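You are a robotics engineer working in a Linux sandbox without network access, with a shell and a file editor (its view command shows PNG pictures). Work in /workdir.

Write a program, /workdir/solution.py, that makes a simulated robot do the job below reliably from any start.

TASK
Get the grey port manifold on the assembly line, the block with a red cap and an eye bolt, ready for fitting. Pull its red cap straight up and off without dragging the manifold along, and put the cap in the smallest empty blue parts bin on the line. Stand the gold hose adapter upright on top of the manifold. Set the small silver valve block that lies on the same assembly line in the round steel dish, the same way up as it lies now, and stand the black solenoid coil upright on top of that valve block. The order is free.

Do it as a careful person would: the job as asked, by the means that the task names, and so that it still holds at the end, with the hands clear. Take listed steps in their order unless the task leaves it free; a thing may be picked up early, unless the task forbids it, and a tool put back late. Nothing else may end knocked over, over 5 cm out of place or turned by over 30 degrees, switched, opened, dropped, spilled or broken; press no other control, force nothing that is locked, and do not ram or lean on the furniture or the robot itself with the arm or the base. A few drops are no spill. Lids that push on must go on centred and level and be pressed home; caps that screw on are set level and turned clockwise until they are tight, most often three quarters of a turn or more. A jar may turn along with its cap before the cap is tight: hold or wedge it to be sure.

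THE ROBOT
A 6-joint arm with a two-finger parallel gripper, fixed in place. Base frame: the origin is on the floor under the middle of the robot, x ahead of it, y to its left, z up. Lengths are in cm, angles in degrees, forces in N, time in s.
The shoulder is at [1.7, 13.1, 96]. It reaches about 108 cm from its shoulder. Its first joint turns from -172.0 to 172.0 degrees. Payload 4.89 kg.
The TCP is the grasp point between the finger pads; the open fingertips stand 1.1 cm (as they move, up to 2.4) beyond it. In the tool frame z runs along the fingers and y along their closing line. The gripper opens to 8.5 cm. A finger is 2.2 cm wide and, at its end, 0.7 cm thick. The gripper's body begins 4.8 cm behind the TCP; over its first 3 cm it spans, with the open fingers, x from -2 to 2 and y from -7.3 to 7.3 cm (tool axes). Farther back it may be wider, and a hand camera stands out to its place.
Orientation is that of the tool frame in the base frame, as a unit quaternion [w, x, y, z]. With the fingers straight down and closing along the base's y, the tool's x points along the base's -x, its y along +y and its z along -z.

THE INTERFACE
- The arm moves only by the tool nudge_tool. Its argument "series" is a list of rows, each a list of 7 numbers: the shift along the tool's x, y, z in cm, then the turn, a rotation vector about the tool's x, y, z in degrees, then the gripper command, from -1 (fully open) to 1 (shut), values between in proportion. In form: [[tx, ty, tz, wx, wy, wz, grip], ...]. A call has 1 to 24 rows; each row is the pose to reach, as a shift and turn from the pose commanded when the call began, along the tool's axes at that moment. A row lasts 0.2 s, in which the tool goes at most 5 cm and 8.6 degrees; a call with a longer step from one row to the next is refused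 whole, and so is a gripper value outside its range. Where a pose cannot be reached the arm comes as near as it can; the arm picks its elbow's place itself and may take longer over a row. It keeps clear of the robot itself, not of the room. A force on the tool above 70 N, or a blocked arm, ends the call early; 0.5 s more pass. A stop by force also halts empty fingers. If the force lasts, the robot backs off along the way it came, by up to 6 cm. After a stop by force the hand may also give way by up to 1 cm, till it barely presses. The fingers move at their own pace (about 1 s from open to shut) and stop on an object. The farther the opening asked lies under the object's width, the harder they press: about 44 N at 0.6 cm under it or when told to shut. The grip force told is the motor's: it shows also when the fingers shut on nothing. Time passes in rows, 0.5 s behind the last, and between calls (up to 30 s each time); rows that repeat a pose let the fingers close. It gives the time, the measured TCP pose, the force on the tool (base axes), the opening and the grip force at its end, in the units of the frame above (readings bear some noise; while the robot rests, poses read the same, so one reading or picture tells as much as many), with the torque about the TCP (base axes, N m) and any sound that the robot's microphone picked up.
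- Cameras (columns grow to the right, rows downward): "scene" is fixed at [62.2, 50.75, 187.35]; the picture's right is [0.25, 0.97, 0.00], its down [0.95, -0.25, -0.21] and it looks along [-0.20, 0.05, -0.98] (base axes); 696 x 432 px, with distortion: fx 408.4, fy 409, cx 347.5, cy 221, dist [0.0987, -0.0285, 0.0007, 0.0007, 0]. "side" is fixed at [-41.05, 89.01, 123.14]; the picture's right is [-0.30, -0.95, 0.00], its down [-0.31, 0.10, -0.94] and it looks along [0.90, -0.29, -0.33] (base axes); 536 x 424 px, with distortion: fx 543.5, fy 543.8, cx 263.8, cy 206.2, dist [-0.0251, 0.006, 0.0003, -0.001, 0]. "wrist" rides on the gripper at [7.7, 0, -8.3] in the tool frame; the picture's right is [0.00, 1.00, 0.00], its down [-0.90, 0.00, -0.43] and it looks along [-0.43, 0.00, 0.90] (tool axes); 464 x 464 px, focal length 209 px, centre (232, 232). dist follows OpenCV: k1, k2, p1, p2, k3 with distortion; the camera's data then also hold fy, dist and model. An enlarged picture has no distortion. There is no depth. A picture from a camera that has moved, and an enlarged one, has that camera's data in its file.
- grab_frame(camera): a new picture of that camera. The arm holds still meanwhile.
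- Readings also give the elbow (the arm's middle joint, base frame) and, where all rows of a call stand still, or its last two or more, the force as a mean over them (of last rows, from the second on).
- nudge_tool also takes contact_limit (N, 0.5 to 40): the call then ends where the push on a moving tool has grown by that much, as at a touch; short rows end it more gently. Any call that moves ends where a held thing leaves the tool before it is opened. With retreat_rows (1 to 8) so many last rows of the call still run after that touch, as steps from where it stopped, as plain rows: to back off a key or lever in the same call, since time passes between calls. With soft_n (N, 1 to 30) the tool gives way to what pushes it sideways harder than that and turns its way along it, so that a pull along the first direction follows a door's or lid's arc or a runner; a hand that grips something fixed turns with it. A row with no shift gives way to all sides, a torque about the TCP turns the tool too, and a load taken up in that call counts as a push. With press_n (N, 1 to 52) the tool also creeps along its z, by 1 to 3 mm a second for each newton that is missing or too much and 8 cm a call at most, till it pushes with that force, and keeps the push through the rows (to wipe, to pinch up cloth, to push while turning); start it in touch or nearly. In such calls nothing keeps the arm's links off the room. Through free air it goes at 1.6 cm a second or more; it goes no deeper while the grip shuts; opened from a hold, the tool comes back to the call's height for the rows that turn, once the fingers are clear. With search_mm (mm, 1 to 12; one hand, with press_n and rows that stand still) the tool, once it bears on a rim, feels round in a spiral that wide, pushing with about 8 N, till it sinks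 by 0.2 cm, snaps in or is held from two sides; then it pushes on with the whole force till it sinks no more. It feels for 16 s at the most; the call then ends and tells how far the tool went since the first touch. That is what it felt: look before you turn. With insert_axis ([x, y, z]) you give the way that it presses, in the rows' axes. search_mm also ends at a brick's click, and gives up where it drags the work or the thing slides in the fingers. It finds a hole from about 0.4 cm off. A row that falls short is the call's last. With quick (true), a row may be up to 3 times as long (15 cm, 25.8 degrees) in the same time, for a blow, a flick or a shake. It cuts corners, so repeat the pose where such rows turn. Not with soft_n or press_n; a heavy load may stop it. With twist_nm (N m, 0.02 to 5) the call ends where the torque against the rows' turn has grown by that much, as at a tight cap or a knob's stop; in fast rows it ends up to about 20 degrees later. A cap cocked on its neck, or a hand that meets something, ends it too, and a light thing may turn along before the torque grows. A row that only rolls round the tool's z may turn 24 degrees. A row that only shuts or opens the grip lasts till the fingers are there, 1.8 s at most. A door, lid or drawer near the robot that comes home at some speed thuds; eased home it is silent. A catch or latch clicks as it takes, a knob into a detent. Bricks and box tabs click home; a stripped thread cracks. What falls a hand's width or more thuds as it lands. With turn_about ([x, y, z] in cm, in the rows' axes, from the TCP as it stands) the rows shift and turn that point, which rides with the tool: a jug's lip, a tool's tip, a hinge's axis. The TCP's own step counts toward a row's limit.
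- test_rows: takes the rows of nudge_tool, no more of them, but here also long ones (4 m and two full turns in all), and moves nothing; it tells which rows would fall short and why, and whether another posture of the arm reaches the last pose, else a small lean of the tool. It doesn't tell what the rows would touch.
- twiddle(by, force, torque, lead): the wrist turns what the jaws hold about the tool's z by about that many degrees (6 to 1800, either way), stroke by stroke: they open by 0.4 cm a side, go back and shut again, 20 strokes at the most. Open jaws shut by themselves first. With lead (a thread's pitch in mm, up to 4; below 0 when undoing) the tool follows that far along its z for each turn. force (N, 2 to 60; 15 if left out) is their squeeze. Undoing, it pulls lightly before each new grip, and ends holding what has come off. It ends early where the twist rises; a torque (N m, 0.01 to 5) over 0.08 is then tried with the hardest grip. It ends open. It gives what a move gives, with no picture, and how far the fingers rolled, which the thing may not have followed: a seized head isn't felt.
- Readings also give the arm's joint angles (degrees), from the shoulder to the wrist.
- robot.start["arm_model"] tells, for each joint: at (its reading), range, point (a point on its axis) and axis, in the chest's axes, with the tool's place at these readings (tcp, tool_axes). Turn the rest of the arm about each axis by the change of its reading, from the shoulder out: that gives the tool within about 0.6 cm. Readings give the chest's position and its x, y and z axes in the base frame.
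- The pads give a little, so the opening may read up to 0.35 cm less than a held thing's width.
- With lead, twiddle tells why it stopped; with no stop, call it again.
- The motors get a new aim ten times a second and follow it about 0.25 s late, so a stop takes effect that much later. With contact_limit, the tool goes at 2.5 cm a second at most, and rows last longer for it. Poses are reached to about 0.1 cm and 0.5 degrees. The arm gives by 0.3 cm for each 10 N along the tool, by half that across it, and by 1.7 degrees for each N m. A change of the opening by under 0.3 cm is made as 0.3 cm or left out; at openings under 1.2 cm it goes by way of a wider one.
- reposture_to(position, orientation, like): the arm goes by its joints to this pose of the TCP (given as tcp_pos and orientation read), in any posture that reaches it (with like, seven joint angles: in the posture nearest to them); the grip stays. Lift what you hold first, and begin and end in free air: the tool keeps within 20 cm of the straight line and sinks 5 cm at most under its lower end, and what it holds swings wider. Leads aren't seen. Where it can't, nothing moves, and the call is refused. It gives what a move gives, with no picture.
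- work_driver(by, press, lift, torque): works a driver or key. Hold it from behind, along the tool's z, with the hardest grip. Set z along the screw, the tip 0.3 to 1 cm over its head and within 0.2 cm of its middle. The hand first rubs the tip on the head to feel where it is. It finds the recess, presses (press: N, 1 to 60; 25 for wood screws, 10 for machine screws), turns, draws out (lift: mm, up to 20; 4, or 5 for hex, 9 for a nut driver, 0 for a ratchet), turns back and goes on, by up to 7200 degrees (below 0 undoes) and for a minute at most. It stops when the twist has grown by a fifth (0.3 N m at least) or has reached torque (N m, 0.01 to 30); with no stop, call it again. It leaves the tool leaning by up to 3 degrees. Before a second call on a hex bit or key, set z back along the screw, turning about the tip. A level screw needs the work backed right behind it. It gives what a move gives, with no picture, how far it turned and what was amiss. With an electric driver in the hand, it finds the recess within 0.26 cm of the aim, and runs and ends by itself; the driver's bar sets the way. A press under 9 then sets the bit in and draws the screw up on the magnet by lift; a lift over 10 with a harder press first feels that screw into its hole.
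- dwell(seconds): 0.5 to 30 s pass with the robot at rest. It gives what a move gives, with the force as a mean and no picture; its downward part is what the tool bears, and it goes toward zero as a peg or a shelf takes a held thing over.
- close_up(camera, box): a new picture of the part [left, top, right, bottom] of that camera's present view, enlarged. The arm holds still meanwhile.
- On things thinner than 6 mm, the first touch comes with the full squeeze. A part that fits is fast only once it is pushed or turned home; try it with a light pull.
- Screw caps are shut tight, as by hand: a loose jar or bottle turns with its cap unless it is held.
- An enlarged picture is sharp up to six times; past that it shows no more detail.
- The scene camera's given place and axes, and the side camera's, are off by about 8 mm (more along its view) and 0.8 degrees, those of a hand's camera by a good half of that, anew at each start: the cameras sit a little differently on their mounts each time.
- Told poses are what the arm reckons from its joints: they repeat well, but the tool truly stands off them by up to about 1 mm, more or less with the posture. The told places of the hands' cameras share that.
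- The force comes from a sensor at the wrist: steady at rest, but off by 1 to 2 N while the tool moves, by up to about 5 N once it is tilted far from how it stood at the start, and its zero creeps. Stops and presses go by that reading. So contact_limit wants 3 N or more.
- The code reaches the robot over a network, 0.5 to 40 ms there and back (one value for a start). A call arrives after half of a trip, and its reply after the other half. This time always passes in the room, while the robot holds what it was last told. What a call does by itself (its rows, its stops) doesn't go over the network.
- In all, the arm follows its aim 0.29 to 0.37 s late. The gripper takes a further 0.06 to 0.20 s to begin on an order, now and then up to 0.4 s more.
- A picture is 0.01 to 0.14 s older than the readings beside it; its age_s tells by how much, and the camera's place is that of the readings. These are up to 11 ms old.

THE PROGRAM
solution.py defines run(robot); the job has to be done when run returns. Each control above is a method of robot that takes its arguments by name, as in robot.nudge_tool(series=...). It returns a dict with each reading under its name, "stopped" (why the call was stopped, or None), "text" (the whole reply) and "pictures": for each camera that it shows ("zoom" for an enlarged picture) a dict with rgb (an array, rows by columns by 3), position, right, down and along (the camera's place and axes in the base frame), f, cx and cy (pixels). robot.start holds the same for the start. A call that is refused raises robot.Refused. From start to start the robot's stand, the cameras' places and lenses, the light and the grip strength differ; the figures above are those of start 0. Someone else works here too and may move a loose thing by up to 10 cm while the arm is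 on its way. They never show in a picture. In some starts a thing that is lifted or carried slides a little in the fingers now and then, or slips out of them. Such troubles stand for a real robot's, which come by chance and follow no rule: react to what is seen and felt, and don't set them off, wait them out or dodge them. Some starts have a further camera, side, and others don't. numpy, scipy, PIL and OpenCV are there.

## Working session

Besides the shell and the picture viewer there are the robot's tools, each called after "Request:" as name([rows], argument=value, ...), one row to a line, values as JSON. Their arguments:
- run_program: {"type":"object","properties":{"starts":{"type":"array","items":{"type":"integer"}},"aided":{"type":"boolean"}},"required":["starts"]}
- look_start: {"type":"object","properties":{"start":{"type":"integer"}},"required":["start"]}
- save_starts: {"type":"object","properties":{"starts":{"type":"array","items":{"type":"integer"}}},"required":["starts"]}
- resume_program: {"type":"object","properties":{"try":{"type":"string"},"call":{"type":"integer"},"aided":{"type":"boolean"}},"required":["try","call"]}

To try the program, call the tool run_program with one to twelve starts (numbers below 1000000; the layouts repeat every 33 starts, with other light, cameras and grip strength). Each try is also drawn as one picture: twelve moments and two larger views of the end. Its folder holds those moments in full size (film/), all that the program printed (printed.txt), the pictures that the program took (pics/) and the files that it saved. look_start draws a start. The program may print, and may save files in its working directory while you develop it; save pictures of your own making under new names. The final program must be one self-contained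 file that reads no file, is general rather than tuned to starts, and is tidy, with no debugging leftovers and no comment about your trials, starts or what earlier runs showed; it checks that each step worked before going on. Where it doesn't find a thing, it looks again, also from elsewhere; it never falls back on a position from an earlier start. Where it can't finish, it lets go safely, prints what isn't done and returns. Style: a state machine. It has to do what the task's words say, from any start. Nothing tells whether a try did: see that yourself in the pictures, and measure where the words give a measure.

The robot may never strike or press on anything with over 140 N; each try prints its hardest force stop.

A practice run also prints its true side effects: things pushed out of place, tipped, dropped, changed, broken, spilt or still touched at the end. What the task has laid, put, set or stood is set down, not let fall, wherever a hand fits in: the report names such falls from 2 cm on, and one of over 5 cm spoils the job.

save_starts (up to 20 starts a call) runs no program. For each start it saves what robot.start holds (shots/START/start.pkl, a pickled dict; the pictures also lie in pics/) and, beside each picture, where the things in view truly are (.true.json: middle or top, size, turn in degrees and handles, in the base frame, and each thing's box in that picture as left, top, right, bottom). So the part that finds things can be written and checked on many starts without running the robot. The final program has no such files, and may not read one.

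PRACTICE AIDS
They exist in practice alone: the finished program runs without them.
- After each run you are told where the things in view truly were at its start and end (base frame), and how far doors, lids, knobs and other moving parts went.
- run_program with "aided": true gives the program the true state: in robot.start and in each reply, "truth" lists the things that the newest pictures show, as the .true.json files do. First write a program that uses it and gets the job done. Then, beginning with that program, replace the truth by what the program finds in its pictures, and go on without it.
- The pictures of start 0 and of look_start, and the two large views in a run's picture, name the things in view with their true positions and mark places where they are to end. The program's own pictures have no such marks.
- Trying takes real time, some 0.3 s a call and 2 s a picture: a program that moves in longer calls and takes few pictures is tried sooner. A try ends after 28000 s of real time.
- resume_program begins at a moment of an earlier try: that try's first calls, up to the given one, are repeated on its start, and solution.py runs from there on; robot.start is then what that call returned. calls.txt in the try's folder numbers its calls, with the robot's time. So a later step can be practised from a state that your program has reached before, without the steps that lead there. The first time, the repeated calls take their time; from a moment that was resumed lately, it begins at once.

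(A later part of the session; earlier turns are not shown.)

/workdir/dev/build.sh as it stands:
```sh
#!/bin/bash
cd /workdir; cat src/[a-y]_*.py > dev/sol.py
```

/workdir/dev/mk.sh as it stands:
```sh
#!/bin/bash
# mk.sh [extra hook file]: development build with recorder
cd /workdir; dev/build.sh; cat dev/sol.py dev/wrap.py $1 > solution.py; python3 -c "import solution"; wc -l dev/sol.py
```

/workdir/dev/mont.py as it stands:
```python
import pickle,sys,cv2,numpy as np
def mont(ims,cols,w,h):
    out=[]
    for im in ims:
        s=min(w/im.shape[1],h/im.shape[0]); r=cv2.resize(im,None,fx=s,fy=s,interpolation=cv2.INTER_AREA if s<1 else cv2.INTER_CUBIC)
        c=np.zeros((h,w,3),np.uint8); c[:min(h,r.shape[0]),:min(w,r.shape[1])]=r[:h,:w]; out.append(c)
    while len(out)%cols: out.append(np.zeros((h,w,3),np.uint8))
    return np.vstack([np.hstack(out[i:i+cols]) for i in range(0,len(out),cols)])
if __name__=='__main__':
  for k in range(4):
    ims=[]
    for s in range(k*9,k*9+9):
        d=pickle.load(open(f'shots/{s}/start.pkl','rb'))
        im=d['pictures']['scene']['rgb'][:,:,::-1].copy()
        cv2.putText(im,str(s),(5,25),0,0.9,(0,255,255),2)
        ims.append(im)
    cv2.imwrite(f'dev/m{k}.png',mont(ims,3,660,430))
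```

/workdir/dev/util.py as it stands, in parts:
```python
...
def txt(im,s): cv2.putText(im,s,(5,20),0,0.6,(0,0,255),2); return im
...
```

View /workdir/runs/025_start111/film.png

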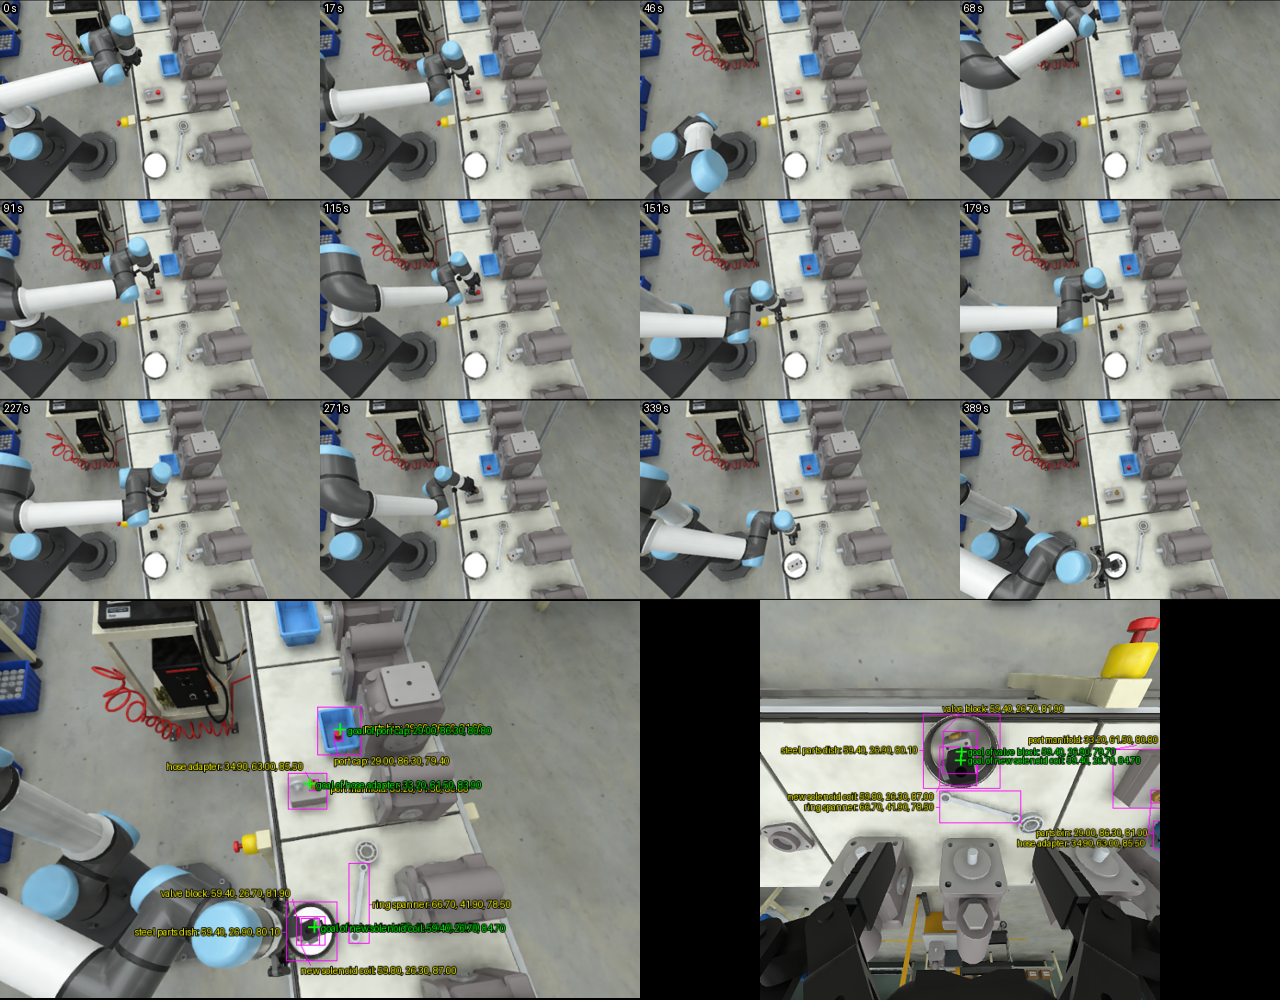

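```bash
cd /workdir; ls runs/025_start111 runs/025_start111/film; ls runs/025_start111/pics | wc -l; head -5 runs/025_start111/calls.txt | cut -c1-200; grep -n dwell runs/025_start*/calls.txt | cut -c1-200
```

```text
runs/025_start111:
calls.txt
film
film.png
pics
printed.txt
solution.py

runs/025_start111/film:
00_0s.png
01_17s.png
02_46s.png
03_68s.png
04_91s.png
05_115s.png
06_151s.png
07_179s.png
08_227s.png
09_271s.png
10_339s.png
11_389s.png
214
1 1.6 s nudge_tool
2 1.6 s test_rows
3 4.7 s nudge_tool
4 4.8 s grab_frame
5 4.8 s close_up
runs/025_start105/calls.txt:266:266 261.1 s dwell
runs/025_start109/calls.txt:268:268 261.2 s dwell
runs/025_start111/calls.txt:185:185 174.2 s dwell
runs/025_start111/calls.txt:226:226 232.4 s dwell
```

```bash
cd /workdir; export PYTHONPATH=/workdir/dev:$PYTHONPATH; sed -n 178,232p runs/025_start111/calls.txt | awk '{printf "%s:%s:%s ",$1,$2,$4}'; echo; ls runs/025_start111/pics | grep png | tr '\n' ' ' | cut -c1-2500; echo; sed -n 260,285p runs/025_start105/calls.txt | awk '{printf "%s:%s:%s ",$1,$2,$4}'; echo;  sed -n 262,285p runs/025_start109/calls.txt | awk '{printf "%s:%s:%s ",$1,$2,$4}'
```

```text
178:165.1:test_rows 179:165.2:test_rows 180:168.9:nudge_tool 181:168.9:close_up 182:170.1:nudge_tool 183:170.2:close_up 184:171.6:nudge_tool 185:174.2:dwell 186:174.2:test_rows 187:178.9:nudge_tool 188:181.0:nudge_tool 189:181.1:test_rows 190:181.1:test_rows 191:183.0:nudge_tool 192:183.1:close_up 193:183.2:test_rows 194:183.2:test_rows 195:185.2:nudge_tool 196:185.2:close_up 197:186.1:test_rows 198:186.1:test_rows 199:189.0:nudge_tool 200:189.1:close_up 201:192.2:close_up 202:193.1:test_rows 203:193.2:test_rows 204:197.7:nudge_tool 205:197.7:close_up 206:200.8:close_up 207:201.8:test_rows 208:201.9:test_rows 209:205.2:nudge_tool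 210:205.2:close_up 211:208.9:test_rows 212:208.9:test_rows 213:213.7:nudge_tool 214:213.7:close_up 215:217.8:test_rows 216:217.8:test_rows 217:217.8:test_rows 218:222.2:nudge_tool 219:222.2:close_up 220:227.2:close_up 221:228.5:test_rows 222:228.5:test_rows 223:228.6:test_rows 224:228.6:test_rows 225:228.6:test_rows 226:232.4:dwell 227:232.4:test_rows 228:232.4:test_rows 229:234.4:nudge_tool 230:234.4:close_up 231:234.6:test_rows 232:234.6:test_rows 
000_scene.png 000_side.png 000_wrist.png 004_wrist.png 005_zoom.png 006_zoom.png 008_zoom.png 009_zoom.png 010_zoom.png 013_wrist.png 018_wrist.png 021_wrist.png 027_zoom.png 031_zoom.png 036_zoom.png 040_zoom.png 045_zoom.png 053_wrist.png 054_zoom.png 056_zoom.png 057_zoom.png 058_zoom.png 062_wrist.png 063_zoom.png 064_zoom.png 065_zoom.png 067_zoom.png 071_wrist.png 072_zoom.png 073_zoom.png 078_wrist.png 084_wrist.png 091_zoom.png 096_zoom.png 103_zoom.png 119_zoom.png 123_zoom.png 146_zoom.png 149_zoom.png 151_zoom.png 155_zoom.png 159_zoom.png 160_zoom.png 163_zoom.png 164_zoom.png 174_zoom.png 175_zoom.png 179_zoom.png 184_zoom.png 190_zoom.png 193_zoom.png 195_zoom.png 198_zoom.png 204_zoom.png 206_zoom.png 216_zoom.png 220_zoom.png 225_zoom.png 226_zoom.png 230_zoom.png 231_zoom.png 236_zoom.png 241_zoom.png 246_zoom.png 247_zoom.png 258_zoom.png 262_zoom.png 271_zoom.png 273_zoom.png 276_zoom.png 279_zoom.png 283_zoom.png 285_zoom.png 288_zoom.png 289_zoom.png 298_zoom.png 299_zoom.png 305_zoom.png 309_zoom.png 315_zoom.png 317_zoom.png 319_zoom.png 323_zoom.png 330_zoom.png 331_zoom.png 333_zoom.png 334_zoom.png 345_zoom.png 346_zoom.png 350_zoom.png 354_zoom.png 361_zoom.png 363_zoom.png 365_zoom.png 368_zoom.png 372_zoom.png 374_zoom.png 377_zoom.png 378_zoom.png 387_zoom.png 388_zoom.png 392_zoom.png 393_zoom.png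 398_zoom.png 399_zoom.png 403_zoom.png 404_zoom.png 

260:250.9:test_rows 261:254.3:nudge_tool 262:254.4:close_up 263:255.6:nudge_tool 264:255.6:close_up 265:258.6:nudge_tool 266:261.1:dwell 267:261.1:test_rows 268:265.9:nudge_tool 269:268.0:nudge_tool 270:268.0:test_rows 271:268.1:test_rows 272:269.8:nudge_tool 273:269.8:close_up 274:270.0:test_rows 275:270.1:test_rows 276:272.0:nudge_tool 277:272.1:close_up 278:274.7:test_rows 279:274.7:test_rows 280:277.7:nudge_tool 281:277.7:close_up 282:282.8:close_up 283:284.6:test_rows 284:284.6:test_rows 285:285.0:test_rows 
262:252.9:nudge_tool 263:255.0:nudge_tool 264:255.0:close_up 265:255.3:test_rows 266:255.4:test_rows 267:258.7:nudge_tool 268:261.2:dwell 269:261.2:test_rows 270:265.9:nudge_tool 271:268.0:nudge_tool 272:268.0:test_rows 273:268.0:test_rows 274:270.1:nudge_tool 275:270.2:close_up 276:270.4:test_rows 277:270.4:test_rows 278:272.7:nudge_tool 279:272.7:close_up 280:274.7:test_rows 281:274.7:test_rows 282:277.6:nudge_tool 283:277.6:close_up 284:282.0:close_up 285:284.2:test_rows 
```

```bash
cd /workdir; export PYTHONPATH=/workdir/dev:$PYTHONPATH; cat > dev/pp.py <<'E'
from util import *
import glob,os
ims=[]
for spec in sys.argv[1:]:
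    run,a,b=spec.split(':')
    for f in sorted(glob.glob(f'/workdir/runs/{run}/pics/*.png')):
        n=int(os.path.basename(f)[:3])
        if int(a)<=n<=int(b): ims.append(txt(cv2.imread(f),f'{run[-3:]}:{n}'))
cv2.imwrite('/workdir/dev/a.png',mont(ims,6,260,260)); print(len(ims))
E
python3 dev/pp.py 025_start111:193:289
```

```text
25
```

View /workdir/dev/a.png

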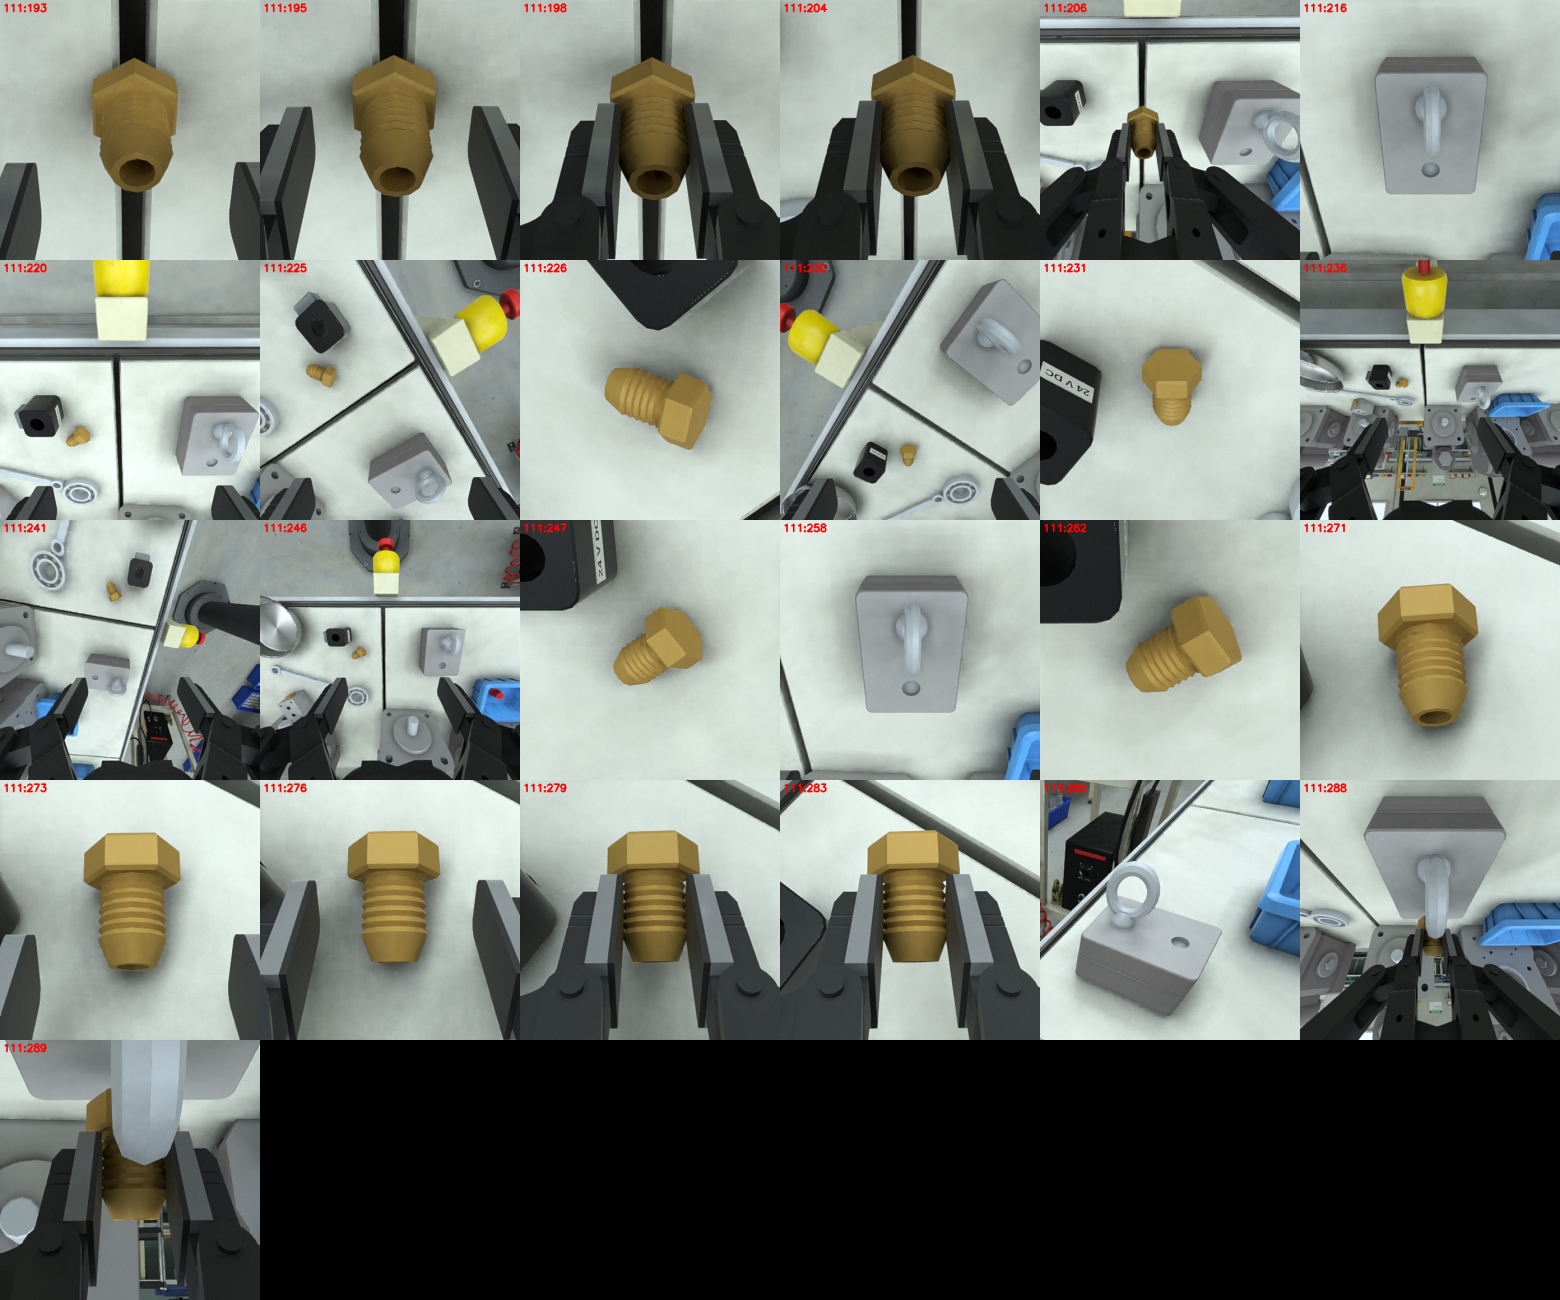

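```bash
cd /workdir; export PYTHONPATH=/workdir/dev:$PYTHONPATH; python3 dev/pp.py 025_start105:280:330 025_start109:280:325
```

```text
22
```

View /workdir/dev/a.png

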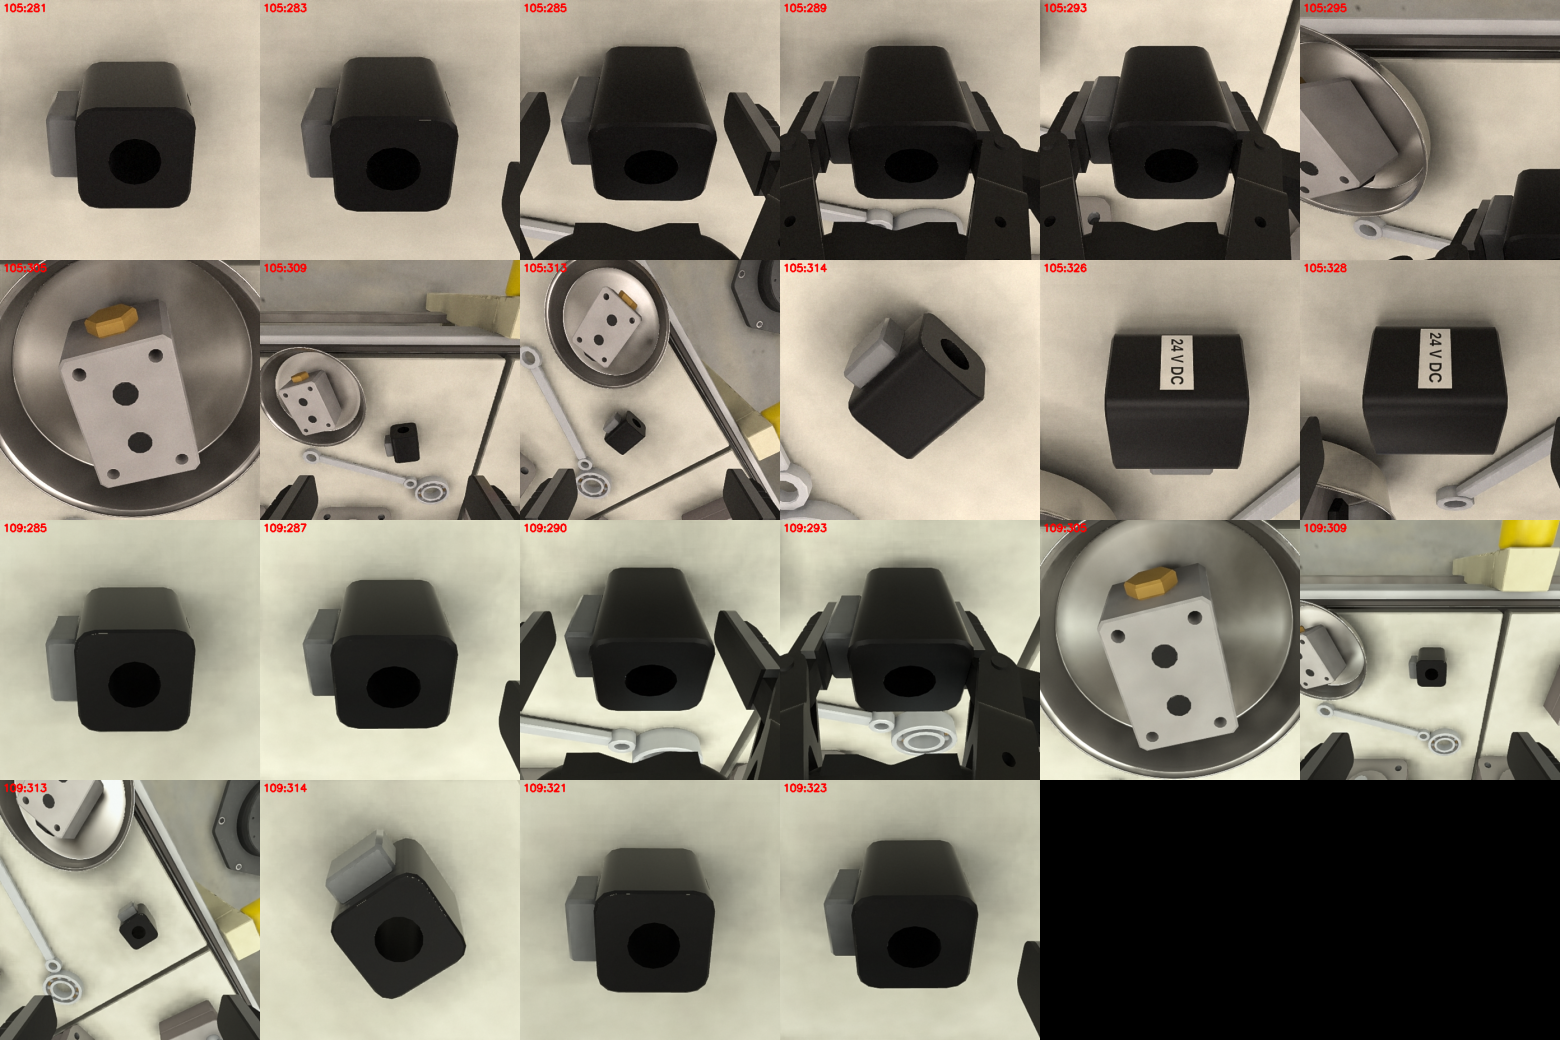

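Request:
run_program(starts=[2001,3112,4223,5335,6446,7557,8669,9770,10881,11993,12104,13215])

```text
start 2001: the program ran to its end; ended at 288 s after 313 calls; force stops 0; side effects: none; picture: runs/026_start2001/film.png
truly, at the start (base frame, cm): port manifold middle [62.0, 10.0, 80.8], turned 0.0 degrees; port cap middle [65.0, 10.0, 84.7], turned 0.0 degrees; parts bin middle [76.5, 30.5, 81.0], turned 0.0 degrees; hose adapter middle [56.0, -5.0, 79.9], turned 0.0 degrees; valve block middle [79.3, -31.4, 80.5], turned 20.0 degrees; steel parts dish middle [56.0, -33.0, 80.1], turned 0.0 degrees; new solenoid coil middle [58.0, -16.6, 80.6], turned 0.0 degrees; assembly line stop button middle [36.5, -4.0, 76.5], slid to 0.0 (shut 0.0, open 1.0); lifting eye bolt middle [58.7, 10.0, 85.6], turned 0.0 degrees
truly, at the end (base frame, cm): port manifold middle [62.0, 10.0, 80.8], turned 0.0 degrees; port cap middle [76.4, 30.5, 79.4], turned -29.0 degrees; parts bin middle [76.5, 30.5, 81.0], turned 0.0 degrees; hose adapter middle [64.4, 9.9, 85.5], turned 0.0 degrees; valve block middle [55.8, -33.1, 81.9], turned 14.0 degrees; steel parts dish middle [56.0, -33.0, 80.1], turned 0.0 degrees; new solenoid coil middle [55.9, -33.9, 87.0], turned 14.0 degrees; ring spanner middle [71.8, -27.5, 78.5], turned 70.0 degrees; ball bearing middle [77.3, -13.4, 78.9], turned 0.0 degrees
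truly, parts that move: assembly line stop button slides from 0 (shut) to 10 (open) mm: 0 at the start, 0 to 0 on the way, 0 at the end
All done.

start 3112: the program ran to its end; ended at 336 s after 360 calls; force stops 0; side effects: none; picture: runs/026_start3112/film.png
truly, at the start (base frame, cm): port manifold middle [62.0, 10.0, 80.8], turned 0.0 degrees; port cap middle [65.0, 10.0, 84.7], turned 0.0 degrees; parts bin middle [76.5, 30.5, 81.0], turned 0.0 degrees; hose adapter middle [56.0, -5.0, 79.9], turned 0.0 degrees; valve block middle [79.3, -31.4, 80.5], turned 20.0 degrees; steel parts dish middle [56.0, -33.0, 80.1], turned 0.0 degrees; new solenoid coil middle [58.0, -16.6, 80.6], turned 0.0 degrees
truly, at the end (base frame, cm): port manifold middle [62.0, 10.0, 80.8], turned 0.0 degrees; port cap middle [76.4, 30.5, 79.4], turned -29.0 degrees; parts bin middle [76.5, 30.5, 81.0], turned 0.0 degrees; hose adapter middle [64.6, 10.0, 85.5], turned -74.0 degrees; valve block middle [56.0, -33.0, 81.9], turned 16.0 degrees; steel parts dish middle [56.0, -33.0, 80.1], turned 0.0 degrees; new solenoid coil middle [56.1, -33.6, 87.0], turned 16.0 degrees; ring spanner middle [71.8, -27.5, 78.5], turned 70.0 degrees
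truly, parts that move: assembly line stop button slides from 0 (shut) to 10 (open) mm: 0 at the start, 0 to 0 on the way, 0 at the end
Setback in APPROACH: the hose adapter is no longer where it was.
All done.

start 4223: the program ran to its end; ended at 290 s after 311 calls; force stops 0; side effects: none; picture: runs/026_start4223/film.png
truly, at the start (base frame, cm): port manifold middle [62.0, 20.0, 80.8], turned 0.0 degrees; port cap middle [65.0, 20.0, 84.7], turned 0.0 degrees; parts bin middle [76.5, 40.5, 81.0], turned 0.0 degrees; hose adapter middle [56.0, 5.0, 79.9], turned 0.0 degrees; valve block middle [79.3, -21.4, 80.5], turned 20.0 degrees; steel parts dish middle [56.0, -23.0, 80.1], turned 0.0 degrees; new solenoid coil middle [58.0, -6.6, 80.6], turned 0.0 degrees; ring spanner middle [71.8, -17.5, 78.5], turned 70.0 degrees; ball bearing middle [77.3, -3.4, 78.9], turned 0.0 degrees; lifting eye bolt middle [58.7, 20.0, 85.6], turned 0.0 degrees; assembly line stop button middle [36.5, 6.0, 76.5], slid to 0.0 (shut 0.0, open 1.0)
truly, at the end (base frame, cm): port manifold middle [62.0, 20.0, 80.8], turned 0.0 degrees; port cap middle [76.5, 40.5, 79.4], turned -16.0 degrees; parts bin middle [76.5, 40.5, 81.0], turned 0.0 degrees; hose adapter middle [64.4, 19.9, 85.5], turned 1.0 degrees; valve block middle [55.8, -23.1, 81.9], turned 15.0 degrees; steel parts dish middle [56.0, -23.0, 80.1], turned 0.0 degrees; new solenoid coil middle [55.9, -23.7, 87.0], turned 15.0 degrees; ring spanner middle [71.8, -17.5, 78.5], turned 70.0 degrees
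truly, parts that move: assembly line stop button slides from 0 (shut) to 10 (open) mm: 0 at the start, 0 to 0 on the way, 0 at the end
All done.

start 5335: the program ran to its end; ended at 291 s after 304 calls; force stops 0; side effects: none; picture: runs/026_start5335/film.png
truly, at the start (base frame, cm): port manifold middle [62.0, 20.0, 80.8], turned 0.0 degrees; port cap middle [65.0, 20.0, 84.7], turned 0.0 degrees; parts bin middle [76.5, 40.5, 81.0], turned 0.0 degrees; hose adapter middle [56.0, 5.0, 79.9], turned 0.0 degrees; valve block middle [79.3, -21.4, 80.5], turned 20.0 degrees; steel parts dish middle [56.0, -23.0, 80.1], turned 0.0 degrees; new solenoid coil middle [58.0, -6.6, 80.6], turned 0.0 degrees; ring spanner middle [71.8, -17.5, 78.5], turned 70.0 degrees; ball bearing middle [77.3, -3.4, 78.9], turned 0.0 degrees; assembly line stop button middle [36.5, 6.0, 76.5], slid to 0.0 (shut 0.0, open 1.0); lifting eye bolt middle [58.7, 20.0, 85.6], turned 0.0 degrees
truly, at the end (base frame, cm): port manifold middle [62.0, 20.0, 80.8], turned 0.0 degrees; port cap middle [75.3, 40.6, 79.4], turned -30.0 degrees; parts bin middle [76.5, 40.5, 81.0], turned 0.0 degrees; hose adapter middle [64.4, 20.1, 85.5], turned 0.0 degrees; valve block middle [55.9, -23.0, 81.9], turned 15.0 degrees; steel parts dish middle [56.0, -23.0, 80.1], turned 0.0 degrees; new solenoid coil middle [55.9, -23.5, 87.0], turned 15.0 degrees; ring spanner middle [71.8, -17.5, 78.5], turned 70.0 degrees; ball bearing middle [77.3, -3.4, 78.9], turned 0.0 degrees
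truly, parts that move: assembly line stop button slides from 0 (shut) to 10 (open) mm: 0 at the start, 0 to 0 on the way, 0 at the end
All done.

start 6446: the program ran to its end; ended at 299 s after 299 calls; force stops 0; side effects: none; picture: runs/026_start6446/film.png
truly, at the start (base frame, cm): port manifold middle [62.0, 20.0, 80.8], turned 0.0 degrees; port cap middle [65.0, 20.0, 84.7], turned 0.0 degrees; parts bin middle [76.5, 40.5, 81.0], turned 0.0 degrees; hose adapter middle [56.0, 5.0, 79.9], turned 0.0 degrees; valve block middle [79.3, -21.4, 80.5], turned 20.0 degrees; steel parts dish middle [56.0, -23.0, 80.1], turned 0.0 degrees; new solenoid coil middle [58.0, -6.6, 80.6], turned 0.0 degrees; assembly line stop button middle [36.5, 6.0, 76.5], slid to 0.0 (shut 0.0, open 1.0); lifting eye bolt middle [58.7, 20.0, 85.6], turned 0.0 degrees; ring spanner middle [71.8, -17.5, 78.5], turned 70.0 degrees; ball bearing middle [77.3, -3.4, 78.9], turned 0.0 degrees
truly, at the end (base frame, cm): port manifold middle [62.0, 20.0, 80.8], turned 0.0 degrees; port cap middle [76.4, 40.4, 79.4], turned -30.0 degrees; parts bin middle [76.5, 40.5, 81.0], turned 0.0 degrees; hose adapter middle [64.5, 19.9, 85.5], turned 0.0 degrees; valve block middle [56.1, -23.0, 81.9], turned 15.0 degrees; steel parts dish middle [56.0, -23.0, 80.1], turned 0.0 degrees; new solenoid coil middle [56.2, -23.7, 87.0], turned 15.0 degrees; ring spanner middle [71.8, -17.5, 78.5], turned 70.0 degrees; ball bearing middle [77.3, -3.4, 78.9], turned 0.0 degrees
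truly, parts that move: assembly line stop button slides from 0 (shut) to 10 (open) mm: 0 at the start, 0 to 0 on the way, 0 at the end
All done.

start 7557: the program ran to its end; ended at 301 s after 303 calls; force stops 0; side effects: none; picture: runs/026_start7557/film.png
truly, at the start (base frame, cm): port manifold middle [33.2, 61.5, 80.8], turned 45.0 degrees; port cap middle [35.4, 63.6, 84.7], turned 45.0 degrees; parts bin middle [29.0, 86.2, 81.0], turned 45.0 degrees; hose adapter middle [39.6, 46.7, 79.9], turned 45.0 degrees; valve block middle [74.8, 44.5, 80.5], turned 65.0 degrees; steel parts dish middle [59.4, 26.9, 80.1], turned 45.0 degrees; new solenoid coil middle [49.2, 39.9, 80.6], turned 45.0 degrees; lifting eye bolt middle [30.9, 59.2, 85.6], turned 45.0 degrees
truly, at the end (base frame, cm): port manifold middle [33.2, 61.5, 80.8], turned 45.0 degrees; port cap middle [29.0, 86.2, 79.4], turned 30.0 degrees; parts bin middle [29.0, 86.3, 81.0], turned 45.0 degrees; hose adapter middle [35.0, 63.2, 85.5], turned 44.0 degrees; valve block middle [59.4, 26.8, 81.9], turned 60.0 degrees; steel parts dish middle [59.4, 26.9, 80.1], turned 45.0 degrees; new solenoid coil middle [59.9, 26.3, 87.0], turned 59.0 degrees; ring spanner middle [66.7, 41.9, 78.5], turned 115.0 degrees
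truly, parts that move: assembly line stop button slides from 0 (shut) to 10 (open) mm: 0 at the start, 0 to 0 on the way, 0 at the end
All done.

start 8669: the program ran to its end; ended at 335 s after 352 calls; force stops 0; side effects: none; picture: runs/026_start8669/film.png
truly, at the start (base frame, cm): port manifold middle [62.0, 10.0, 80.8], turned 0.0 degrees; port cap middle [65.0, 10.0, 84.7], turned 0.0 degrees; parts bin middle [76.5, 30.5, 81.0], turned 0.0 degrees; hose adapter middle [56.0, -5.0, 79.9], turned 0.0 degrees; valve block middle [79.3, -31.4, 80.5], turned 20.0 degrees; steel parts dish middle [56.0, -33.0, 80.1], turned 0.0 degrees; new solenoid coil middle [58.0, -16.6, 80.6], turned 0.0 degrees; assembly line stop button middle [36.5, -4.0, 76.5], slid to 0.0 (shut 0.0, open 1.0); lifting eye bolt middle [58.7, 10.0, 85.6], turned 0.0 degrees
truly, at the end (base frame, cm): port manifold middle [62.0, 10.0, 80.8], turned 0.0 degrees; port cap middle [76.5, 30.5, 79.4], turned -15.0 degrees; parts bin middle [76.5, 30.5, 81.0], turned 0.0 degrees; hose adapter middle [64.5, 10.0, 85.5], turned 0.0 degrees; valve block middle [55.8, -33.1, 81.9], turned 15.0 degrees; steel parts dish middle [56.0, -33.0, 80.1], turned 0.0 degrees; new solenoid coil middle [55.9, -33.8, 87.0], turned 14.0 degrees; ring spanner middle [71.8, -27.5, 78.5], turned 70.0 degrees; ball bearing middle [77.3, -13.4, 78.9], turned 0.0 degrees
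truly, parts that move: assembly line stop button slides from 0 (shut) to 10 (open) mm: 0 at the start, 0 to 0 on the way, 0 at the end
Setback in LIFT: the valve block slid in the fingers.
All done.

start 9770: the program ran to its end; ended at 305 s after 319 calls; force stops 0; side effects: none; picture: runs/026_start9770/film.png
truly, at the start (base frame, cm): port manifold middle [62.0, 20.0, 80.8], turned 0.0 degrees; port cap middle [65.0, 20.0, 84.7], turned 0.0 degrees; parts bin middle [76.5, 40.5, 81.0], turned 0.0 degrees; hose adapter middle [56.0, 5.0, 79.9], turned 0.0 degrees; valve block middle [79.3, -21.4, 80.5], turned 20.0 degrees; steel parts dish middle [56.0, -23.0, 80.1], turned 0.0 degrees; new solenoid coil middle [58.0, -6.6, 80.6], turned 0.0 degrees; lifting eye bolt middle [58.7, 20.0, 85.6], turned 0.0 degrees
truly, at the end (base frame, cm): port manifold middle [62.0, 20.0, 80.8], turned 0.0 degrees; port cap middle [76.4, 40.4, 79.4], turned -15.0 degrees; parts bin middle [76.5, 40.5, 81.0], turned 0.0 degrees; hose adapter middle [64.5, 20.1, 85.5], turned 0.0 degrees; valve block middle [56.1, -23.1, 81.9], turned 16.0 degrees; steel parts dish middle [56.0, -23.0, 80.1], turned 0.0 degrees; new solenoid coil middle [56.1, -23.8, 87.0], turned 16.0 degrees; ring spanner middle [71.8, -17.5, 78.5], turned 70.0 degrees
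truly, parts that move: assembly line stop button slides from 0 (shut) to 10 (open) mm: 0 at the start, 0 to 0 on the way, 0 at the end
All done.

start 10881: the program ran to its end; ended at 280 s after 307 calls; force stops 0; side effects: none; picture: runs/026_start10881/film.png
truly, at the start (base frame, cm): port manifold middle [62.0, 20.0, 80.8], turned 0.0 degrees; port cap middle [65.0, 20.0, 84.7], turned 0.0 degrees; parts bin middle [76.5, 40.5, 81.0], turned 0.0 degrees; hose adapter middle [56.0, 5.0, 79.9], turned 0.0 degrees; valve block middle [79.3, -21.4, 80.5], turned 20.0 degrees; steel parts dish middle [56.0, -23.0, 80.1], turned 0.0 degrees; new solenoid coil middle [58.0, -6.6, 80.6], turned 0.0 degrees; lifting eye bolt middle [58.7, 20.0, 85.6], turned 0.0 degrees; assembly line stop button middle [36.5, 6.0, 76.5], slid to 0.0 (shut 0.0, open 1.0)
truly, at the end (base frame, cm): port manifold middle [62.0, 20.0, 80.8], turned 0.0 degrees; port cap middle [75.2, 40.6, 79.4], turned 30.0 degrees; parts bin middle [76.5, 40.5, 81.0], turned 0.0 degrees; hose adapter middle [64.5, 20.0, 85.5], turned -1.0 degrees; valve block middle [55.8, -23.2, 81.9], turned 15.0 degrees; steel parts dish middle [56.0, -23.0, 80.1], turned 0.0 degrees; new solenoid coil middle [55.8, -23.7, 87.0], turned 15.0 degrees; ring spanner middle [71.8, -17.5, 78.5], turned 70.0 degrees
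truly, parts that move: assembly line stop button slides from 0 (shut) to 10 (open) mm: 0 at the start, 0 to 0 on the way, 0 at the end
All done.

start 11993: the program ran to its end; ended at 367 s after 366 calls; force stops 0; side effects: none; picture: runs/026_start11993/film.png
truly, at the start (base frame, cm): port manifold middle [62.0, 20.0, 80.8], turned 0.0 degrees; port cap middle [65.0, 20.0, 84.7], turned 0.0 degrees; parts bin middle [76.5, 40.5, 81.0], turned 0.0 degrees; hose adapter middle [56.0, 5.0, 79.9], turned 0.0 degrees; valve block middle [79.3, -21.4, 80.5], turned 20.0 degrees; steel parts dish middle [56.0, -23.0, 80.1], turned 0.0 degrees; new solenoid coil middle [58.0, -6.6, 80.6], turned 0.0 degrees; lifting eye bolt middle [58.7, 20.0, 85.6], turned 0.0 degrees; assembly line stop button middle [36.5, 6.0, 76.5], slid to 0.0 (shut 0.0, open 1.0)
truly, at the end (base frame, cm): port manifold middle [62.0, 20.0, 80.8], turned 0.0 degrees; port cap middle [76.4, 40.6, 79.4], turned 15.0 degrees; parts bin middle [76.5, 40.5, 81.0], turned 0.0 degrees; hose adapter middle [64.5, 20.0, 85.5], turned 0.0 degrees; valve block middle [55.9, -22.9, 81.9], turned 15.0 degrees; steel parts dish middle [56.0, -23.0, 80.1], turned 0.0 degrees; new solenoid coil middle [56.0, -23.5, 87.0], turned 15.0 degrees; ring spanner middle [70.2, -17.3, 78.5], turned 68.0 degrees
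truly, parts that move: assembly line stop button slides from 0 (shut) to 10 (open) mm: 0 at the start, 0 to 0 on the way, 0 at the end
Setback in CARRY: the hand met something on its way.
Setback in CARRY: the hand met something on its way.
All done.

start 12104: the program ran to its end; ended at 396 s after 385 calls; force stops 0; side effects: none; picture: runs/026_start12104/film.png
truly, at the start (base frame, cm): port manifold middle [62.0, 20.0, 80.8], turned 0.0 degrees; port cap middle [65.0, 20.0, 84.7], turned 0.0 degrees; parts bin middle [76.5, 40.5, 81.0], turned 0.0 degrees; hose adapter middle [56.0, 5.0, 79.9], turned 0.0 degrees; valve block middle [79.3, -21.4, 80.5], turned 20.0 degrees; steel parts dish middle [56.0, -23.0, 80.1], turned 0.0 degrees; new solenoid coil middle [58.0, -6.6, 80.6], turned 0.0 degrees; ring spanner middle [71.8, -17.5, 78.5], turned 70.0 degrees; ball bearing middle [77.3, -3.4, 78.9], turned 0.0 degrees; lifting eye bolt middle [58.7, 20.0, 85.6], turned 0.0 degrees; pump body middle [91.8, -20.0, 90.7], turned -90.0 degrees; assembly line stop button middle [36.5, 6.0, 76.5], slid to 0.0 (shut 0.0, open 1.0)
truly, at the end (base frame, cm): port manifold middle [62.0, 20.0, 80.8], turned 0.0 degrees; port cap middle [76.5, 40.6, 79.4], turned -15.0 degrees; parts bin middle [76.5, 40.5, 81.0], turned 0.0 degrees; hose adapter middle [64.4, 19.9, 85.5], turned 0.0 degrees; valve block middle [55.9, -23.1, 81.9], turned 0.0 degrees; steel parts dish middle [56.0, -23.0, 80.1], turned 0.0 degrees; new solenoid coil middle [55.7, -23.7, 87.0], turned 0.0 degrees; ring spanner middle [71.6, -17.5, 78.5], turned 70.0 degrees
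truly, parts that move: assembly line stop button slides from 0 (shut) to 10 (open) mm: 0 at the start, 0 to 0 on the way, 0 at the end
Setback in CARRY: it slipped out of the fingers.
Setback in LIFT: the valve block slid in the fingers.
All done.

start 13215: the program ran to its end; ended at 286 s after 300 calls; force stops 0; side effects: none; picture: runs/026_start13215/film.png
truly, at the start (base frame, cm): port manifold middle [33.2, 61.5, 80.8], turned 45.0 degrees; port cap middle [35.4, 63.6, 84.7], turned 45.0 degrees; parts bin middle [29.0, 86.2, 81.0], turned 45.0 degrees; hose adapter middle [39.6, 46.7, 79.9], turned 45.0 degrees; valve block middle [74.7, 44.5, 80.5], turned 65.0 degrees; steel parts dish middle [59.4, 26.9, 80.1], turned 45.0 degrees; new solenoid coil middle [49.2, 39.9, 80.6], turned 45.0 degrees; ring spanner middle [66.7, 41.9, 78.5], turned 115.0 degrees; assembly line stop button middle [25.1, 33.6, 76.5], slid to 0.0 (shut 0.0, open 1.0)
truly, at the end (base frame, cm): port manifold middle [33.2, 61.5, 80.8], turned 45.0 degrees; port cap middle [28.2, 85.3, 79.4], turned 30.0 degrees; parts bin middle [29.0, 86.3, 81.0], turned 45.0 degrees; hose adapter middle [35.0, 63.1, 85.5], turned 46.0 degrees; valve block middle [59.2, 26.7, 81.9], turned 60.0 degrees; steel parts dish middle [59.4, 26.9, 80.1], turned 45.0 degrees; new solenoid coil middle [59.6, 26.4, 87.0], turned 60.0 degrees; ring spanner middle [66.7, 41.9, 78.5], turned 115.0 degrees
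truly, parts that move: assembly line stop button slides from 0 (shut) to 10 (open) mm: 0 at the start, 0 to 0 on the way, 0 at the end
All done.
```

```bash
cd /workdir; export PYTHONPATH=/workdir/dev:$PYTHONPATH; grep -n dwell runs/026_start11993/calls.txt runs/026_start12104/calls.txt; python3 dev/pp.py 026_start11993:225:335
```

```text
runs/026_start11993/calls.txt:234:234 215.8 s dwell
runs/026_start11993/calls.txt:241:241 220.1 s dwell
runs/026_start12104/calls.txt:234:234 224.9 s dwell
runs/026_start12104/calls.txt:270:270 272.3 s dwell
23
```

View /workdir/dev/a.png

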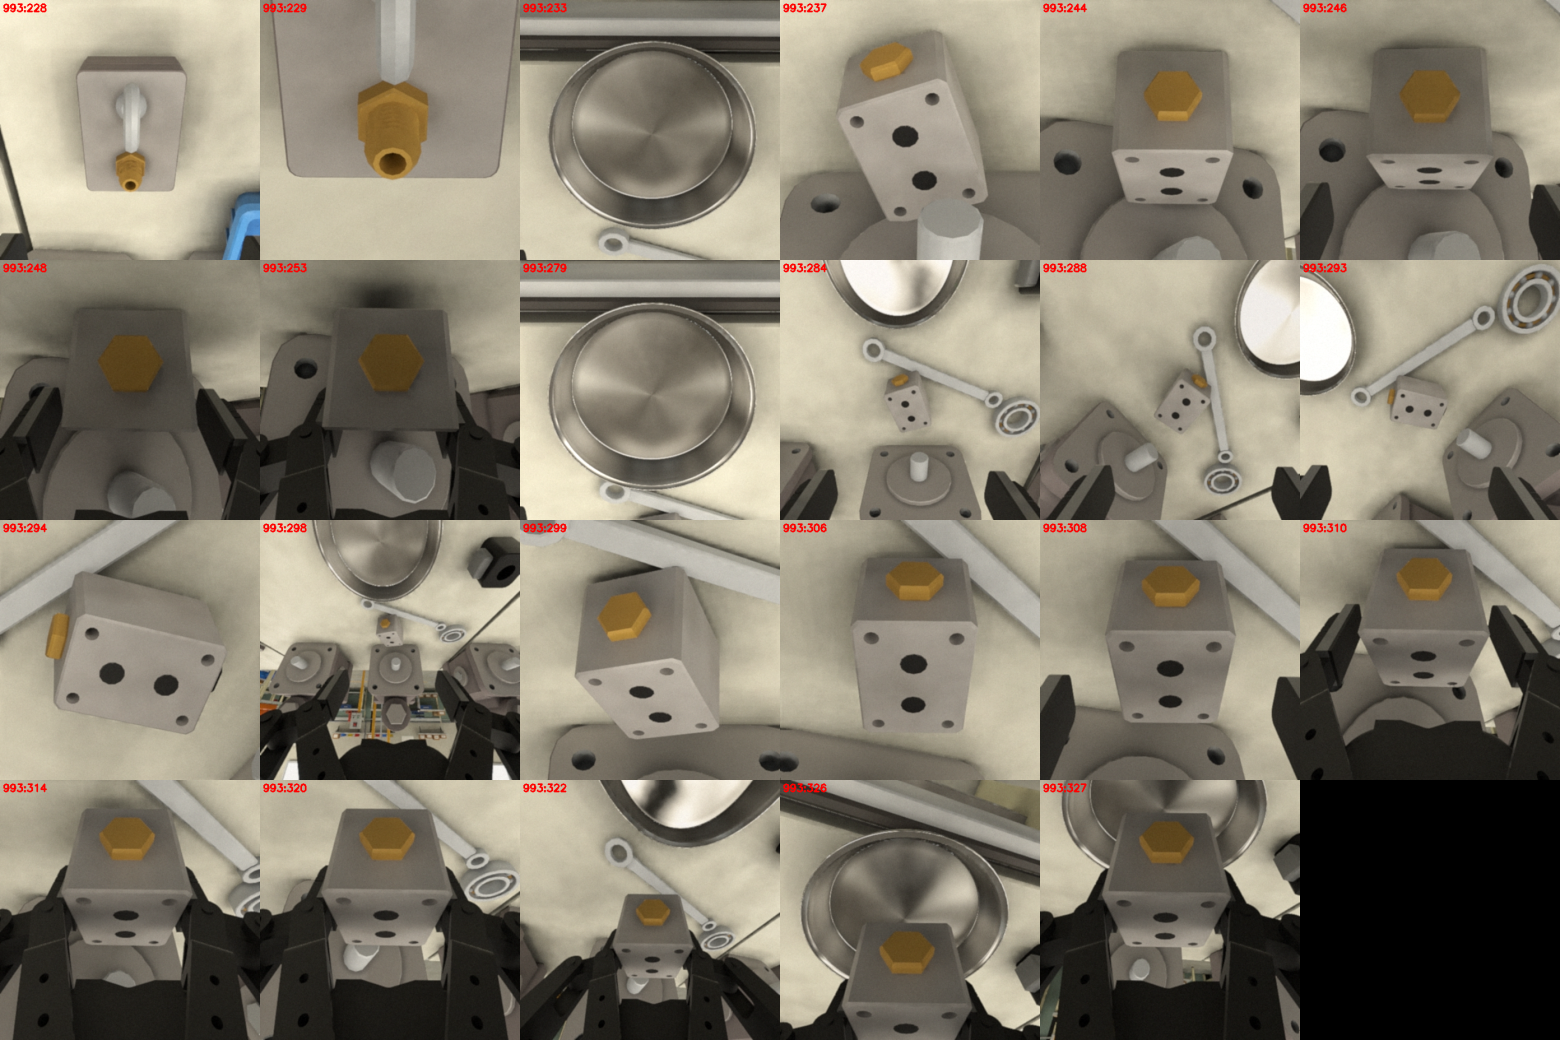

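```bash
cd /workdir; cp solution.py dev/final_v5.py; dev/mk.sh
```

```text
1577 dev/sol.py
```

Request:
run_program(starts=[11993,12104], aided=true)

```text
start 11993: the program ran to its end; ended at 294 s after 313 calls; force stops 0; side effects: none; picture: runs/027_start11993/film.png
truly, at the start (base frame, cm): port manifold middle [62.0, 20.0, 80.8], turned 0.0 degrees; port cap middle [65.0, 20.0, 84.7], turned 0.0 degrees; parts bin middle [76.5, 40.5, 81.0], turned 0.0 degrees; hose adapter middle [56.0, 5.0, 79.9], turned 0.0 degrees; valve block middle [79.3, -21.4, 80.5], turned 20.0 degrees; steel parts dish middle [56.0, -23.0, 80.1], turned 0.0 degrees; new solenoid coil middle [58.0, -6.6, 80.6], turned 0.0 degrees; lifting eye bolt middle [58.7, 20.0, 85.6], turned 0.0 degrees; assembly line stop button middle [36.5, 6.0, 76.5], slid to 0.0 (shut 0.0, open 1.0)
truly, at the end (base frame, cm): port manifold middle [62.0, 20.0, 80.8], turned 0.0 degrees; port cap middle [76.3, 40.6, 79.4], turned 15.0 degrees; parts bin middle [76.5, 40.5, 81.0], turned 0.0 degrees; hose adapter middle [64.4, 20.0, 85.5], turned 0.0 degrees; valve block middle [55.7, -23.0, 81.9], turned 15.0 degrees; steel parts dish middle [56.0, -23.0, 80.1], turned 0.0 degrees; new solenoid coil middle [55.8, -23.6, 87.0], turned 15.0 degrees; ring spanner middle [71.8, -17.5, 78.5], turned 70.0 degrees
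truly, parts that move: assembly line stop button slides from 0 (shut) to 10 (open) mm: 0 at the start, 0 to 0 on the way, 0 at the end
All done.

start 12104: the program ran to its end; ended at 291 s after 308 calls; force stops 0; side effects: none; picture: runs/027_start12104/film.png
truly, at the start (base frame, cm): port manifold middle [62.0, 20.0, 80.8], turned 0.0 degrees; port cap middle [65.0, 20.0, 84.7], turned 0.0 degrees; parts bin middle [76.5, 40.5, 81.0], turned 0.0 degrees; hose adapter middle [56.0, 5.0, 79.9], turned 0.0 degrees; valve block middle [79.3, -21.4, 80.5], turned 20.0 degrees; steel parts dish middle [56.0, -23.0, 80.1], turned 0.0 degrees; new solenoid coil middle [58.0, -6.6, 80.6], turned 0.0 degrees; ring spanner middle [71.8, -17.5, 78.5], turned 70.0 degrees; ball bearing middle [77.3, -3.4, 78.9], turned 0.0 degrees; lifting eye bolt middle [58.7, 20.0, 85.6], turned 0.0 degrees; pump body middle [91.8, -20.0, 90.7], turned -90.0 degrees; assembly line stop button middle [36.5, 6.0, 76.5], slid to 0.0 (shut 0.0, open 1.0)
truly, at the end (base frame, cm): port manifold middle [62.0, 20.0, 80.8], turned 0.0 degrees; port cap middle [76.4, 40.4, 79.4], turned -15.0 degrees; parts bin middle [76.5, 40.5, 81.0], turned 0.0 degrees; hose adapter middle [64.3, 20.0, 85.5], turned -1.0 degrees; valve block middle [55.7, -23.0, 81.9], turned 15.0 degrees; steel parts dish middle [56.0, -23.0, 80.1], turned 0.0 degrees; new solenoid coil middle [55.9, -23.6, 87.0], turned 15.0 degrees; ring spanner middle [71.8, -17.5, 78.5], turned 70.0 degrees
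truly, parts that move: assembly line stop button slides from 0 (shut) to 10 (open) mm: 0 at the start, 0 to 0 on the way, 0 at the end
All done.
```

```bash
cd /workdir; sed -n 226,250p runs/026_start11993/calls.txt | tr '\n' ';'; cat > solution.py <<'E'
def run(robot):
    s = robot.start
    print(s.get("text", "")[:900])
    for k in range(2):
        d = robot.close_up(camera="wrist", box=[0, 0, 464, 464])
        print([(t['name'], t['centre'], t['yaw'], t['tilt']) for t in d.get("truth") or [] if 'size' in t and ('block' in t['name'] or 'spanner' in t['name'])])
        d = robot.dwell(seconds=2.0)
        print(d['tcp_pos'], d['grip_width'], d['contact_force'], d['wrist_torque'])
E
```

```text
226 210.0 s close_up;227 210.3 s test_rows;228 210.3 s test_rows;229 210.4 s test_rows;230 210.4 s test_rows;231 210.4 s test_rows;232 210.5 s test_rows;233 213.3 s nudge_tool;234 215.8 s dwell;235 215.9 s test_rows;236 215.9 s test_rows;237 215.9 s test_rows;238 215.9 s test_rows;239 216.0 s test_rows;240 217.5 s nudge_tool;241 220.1 s dwell;242 221.1 s nudge_tool;243 222.4 s nudge_tool;244 222.4 s test_rows;245 227.1 s nudge_tool;246 228.4 s nudge_tool;247 228.5 s test_rows;248 228.5 s test_rows;249 231.0 s nudge_tool;250 231.9 s nudge_tool;
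```

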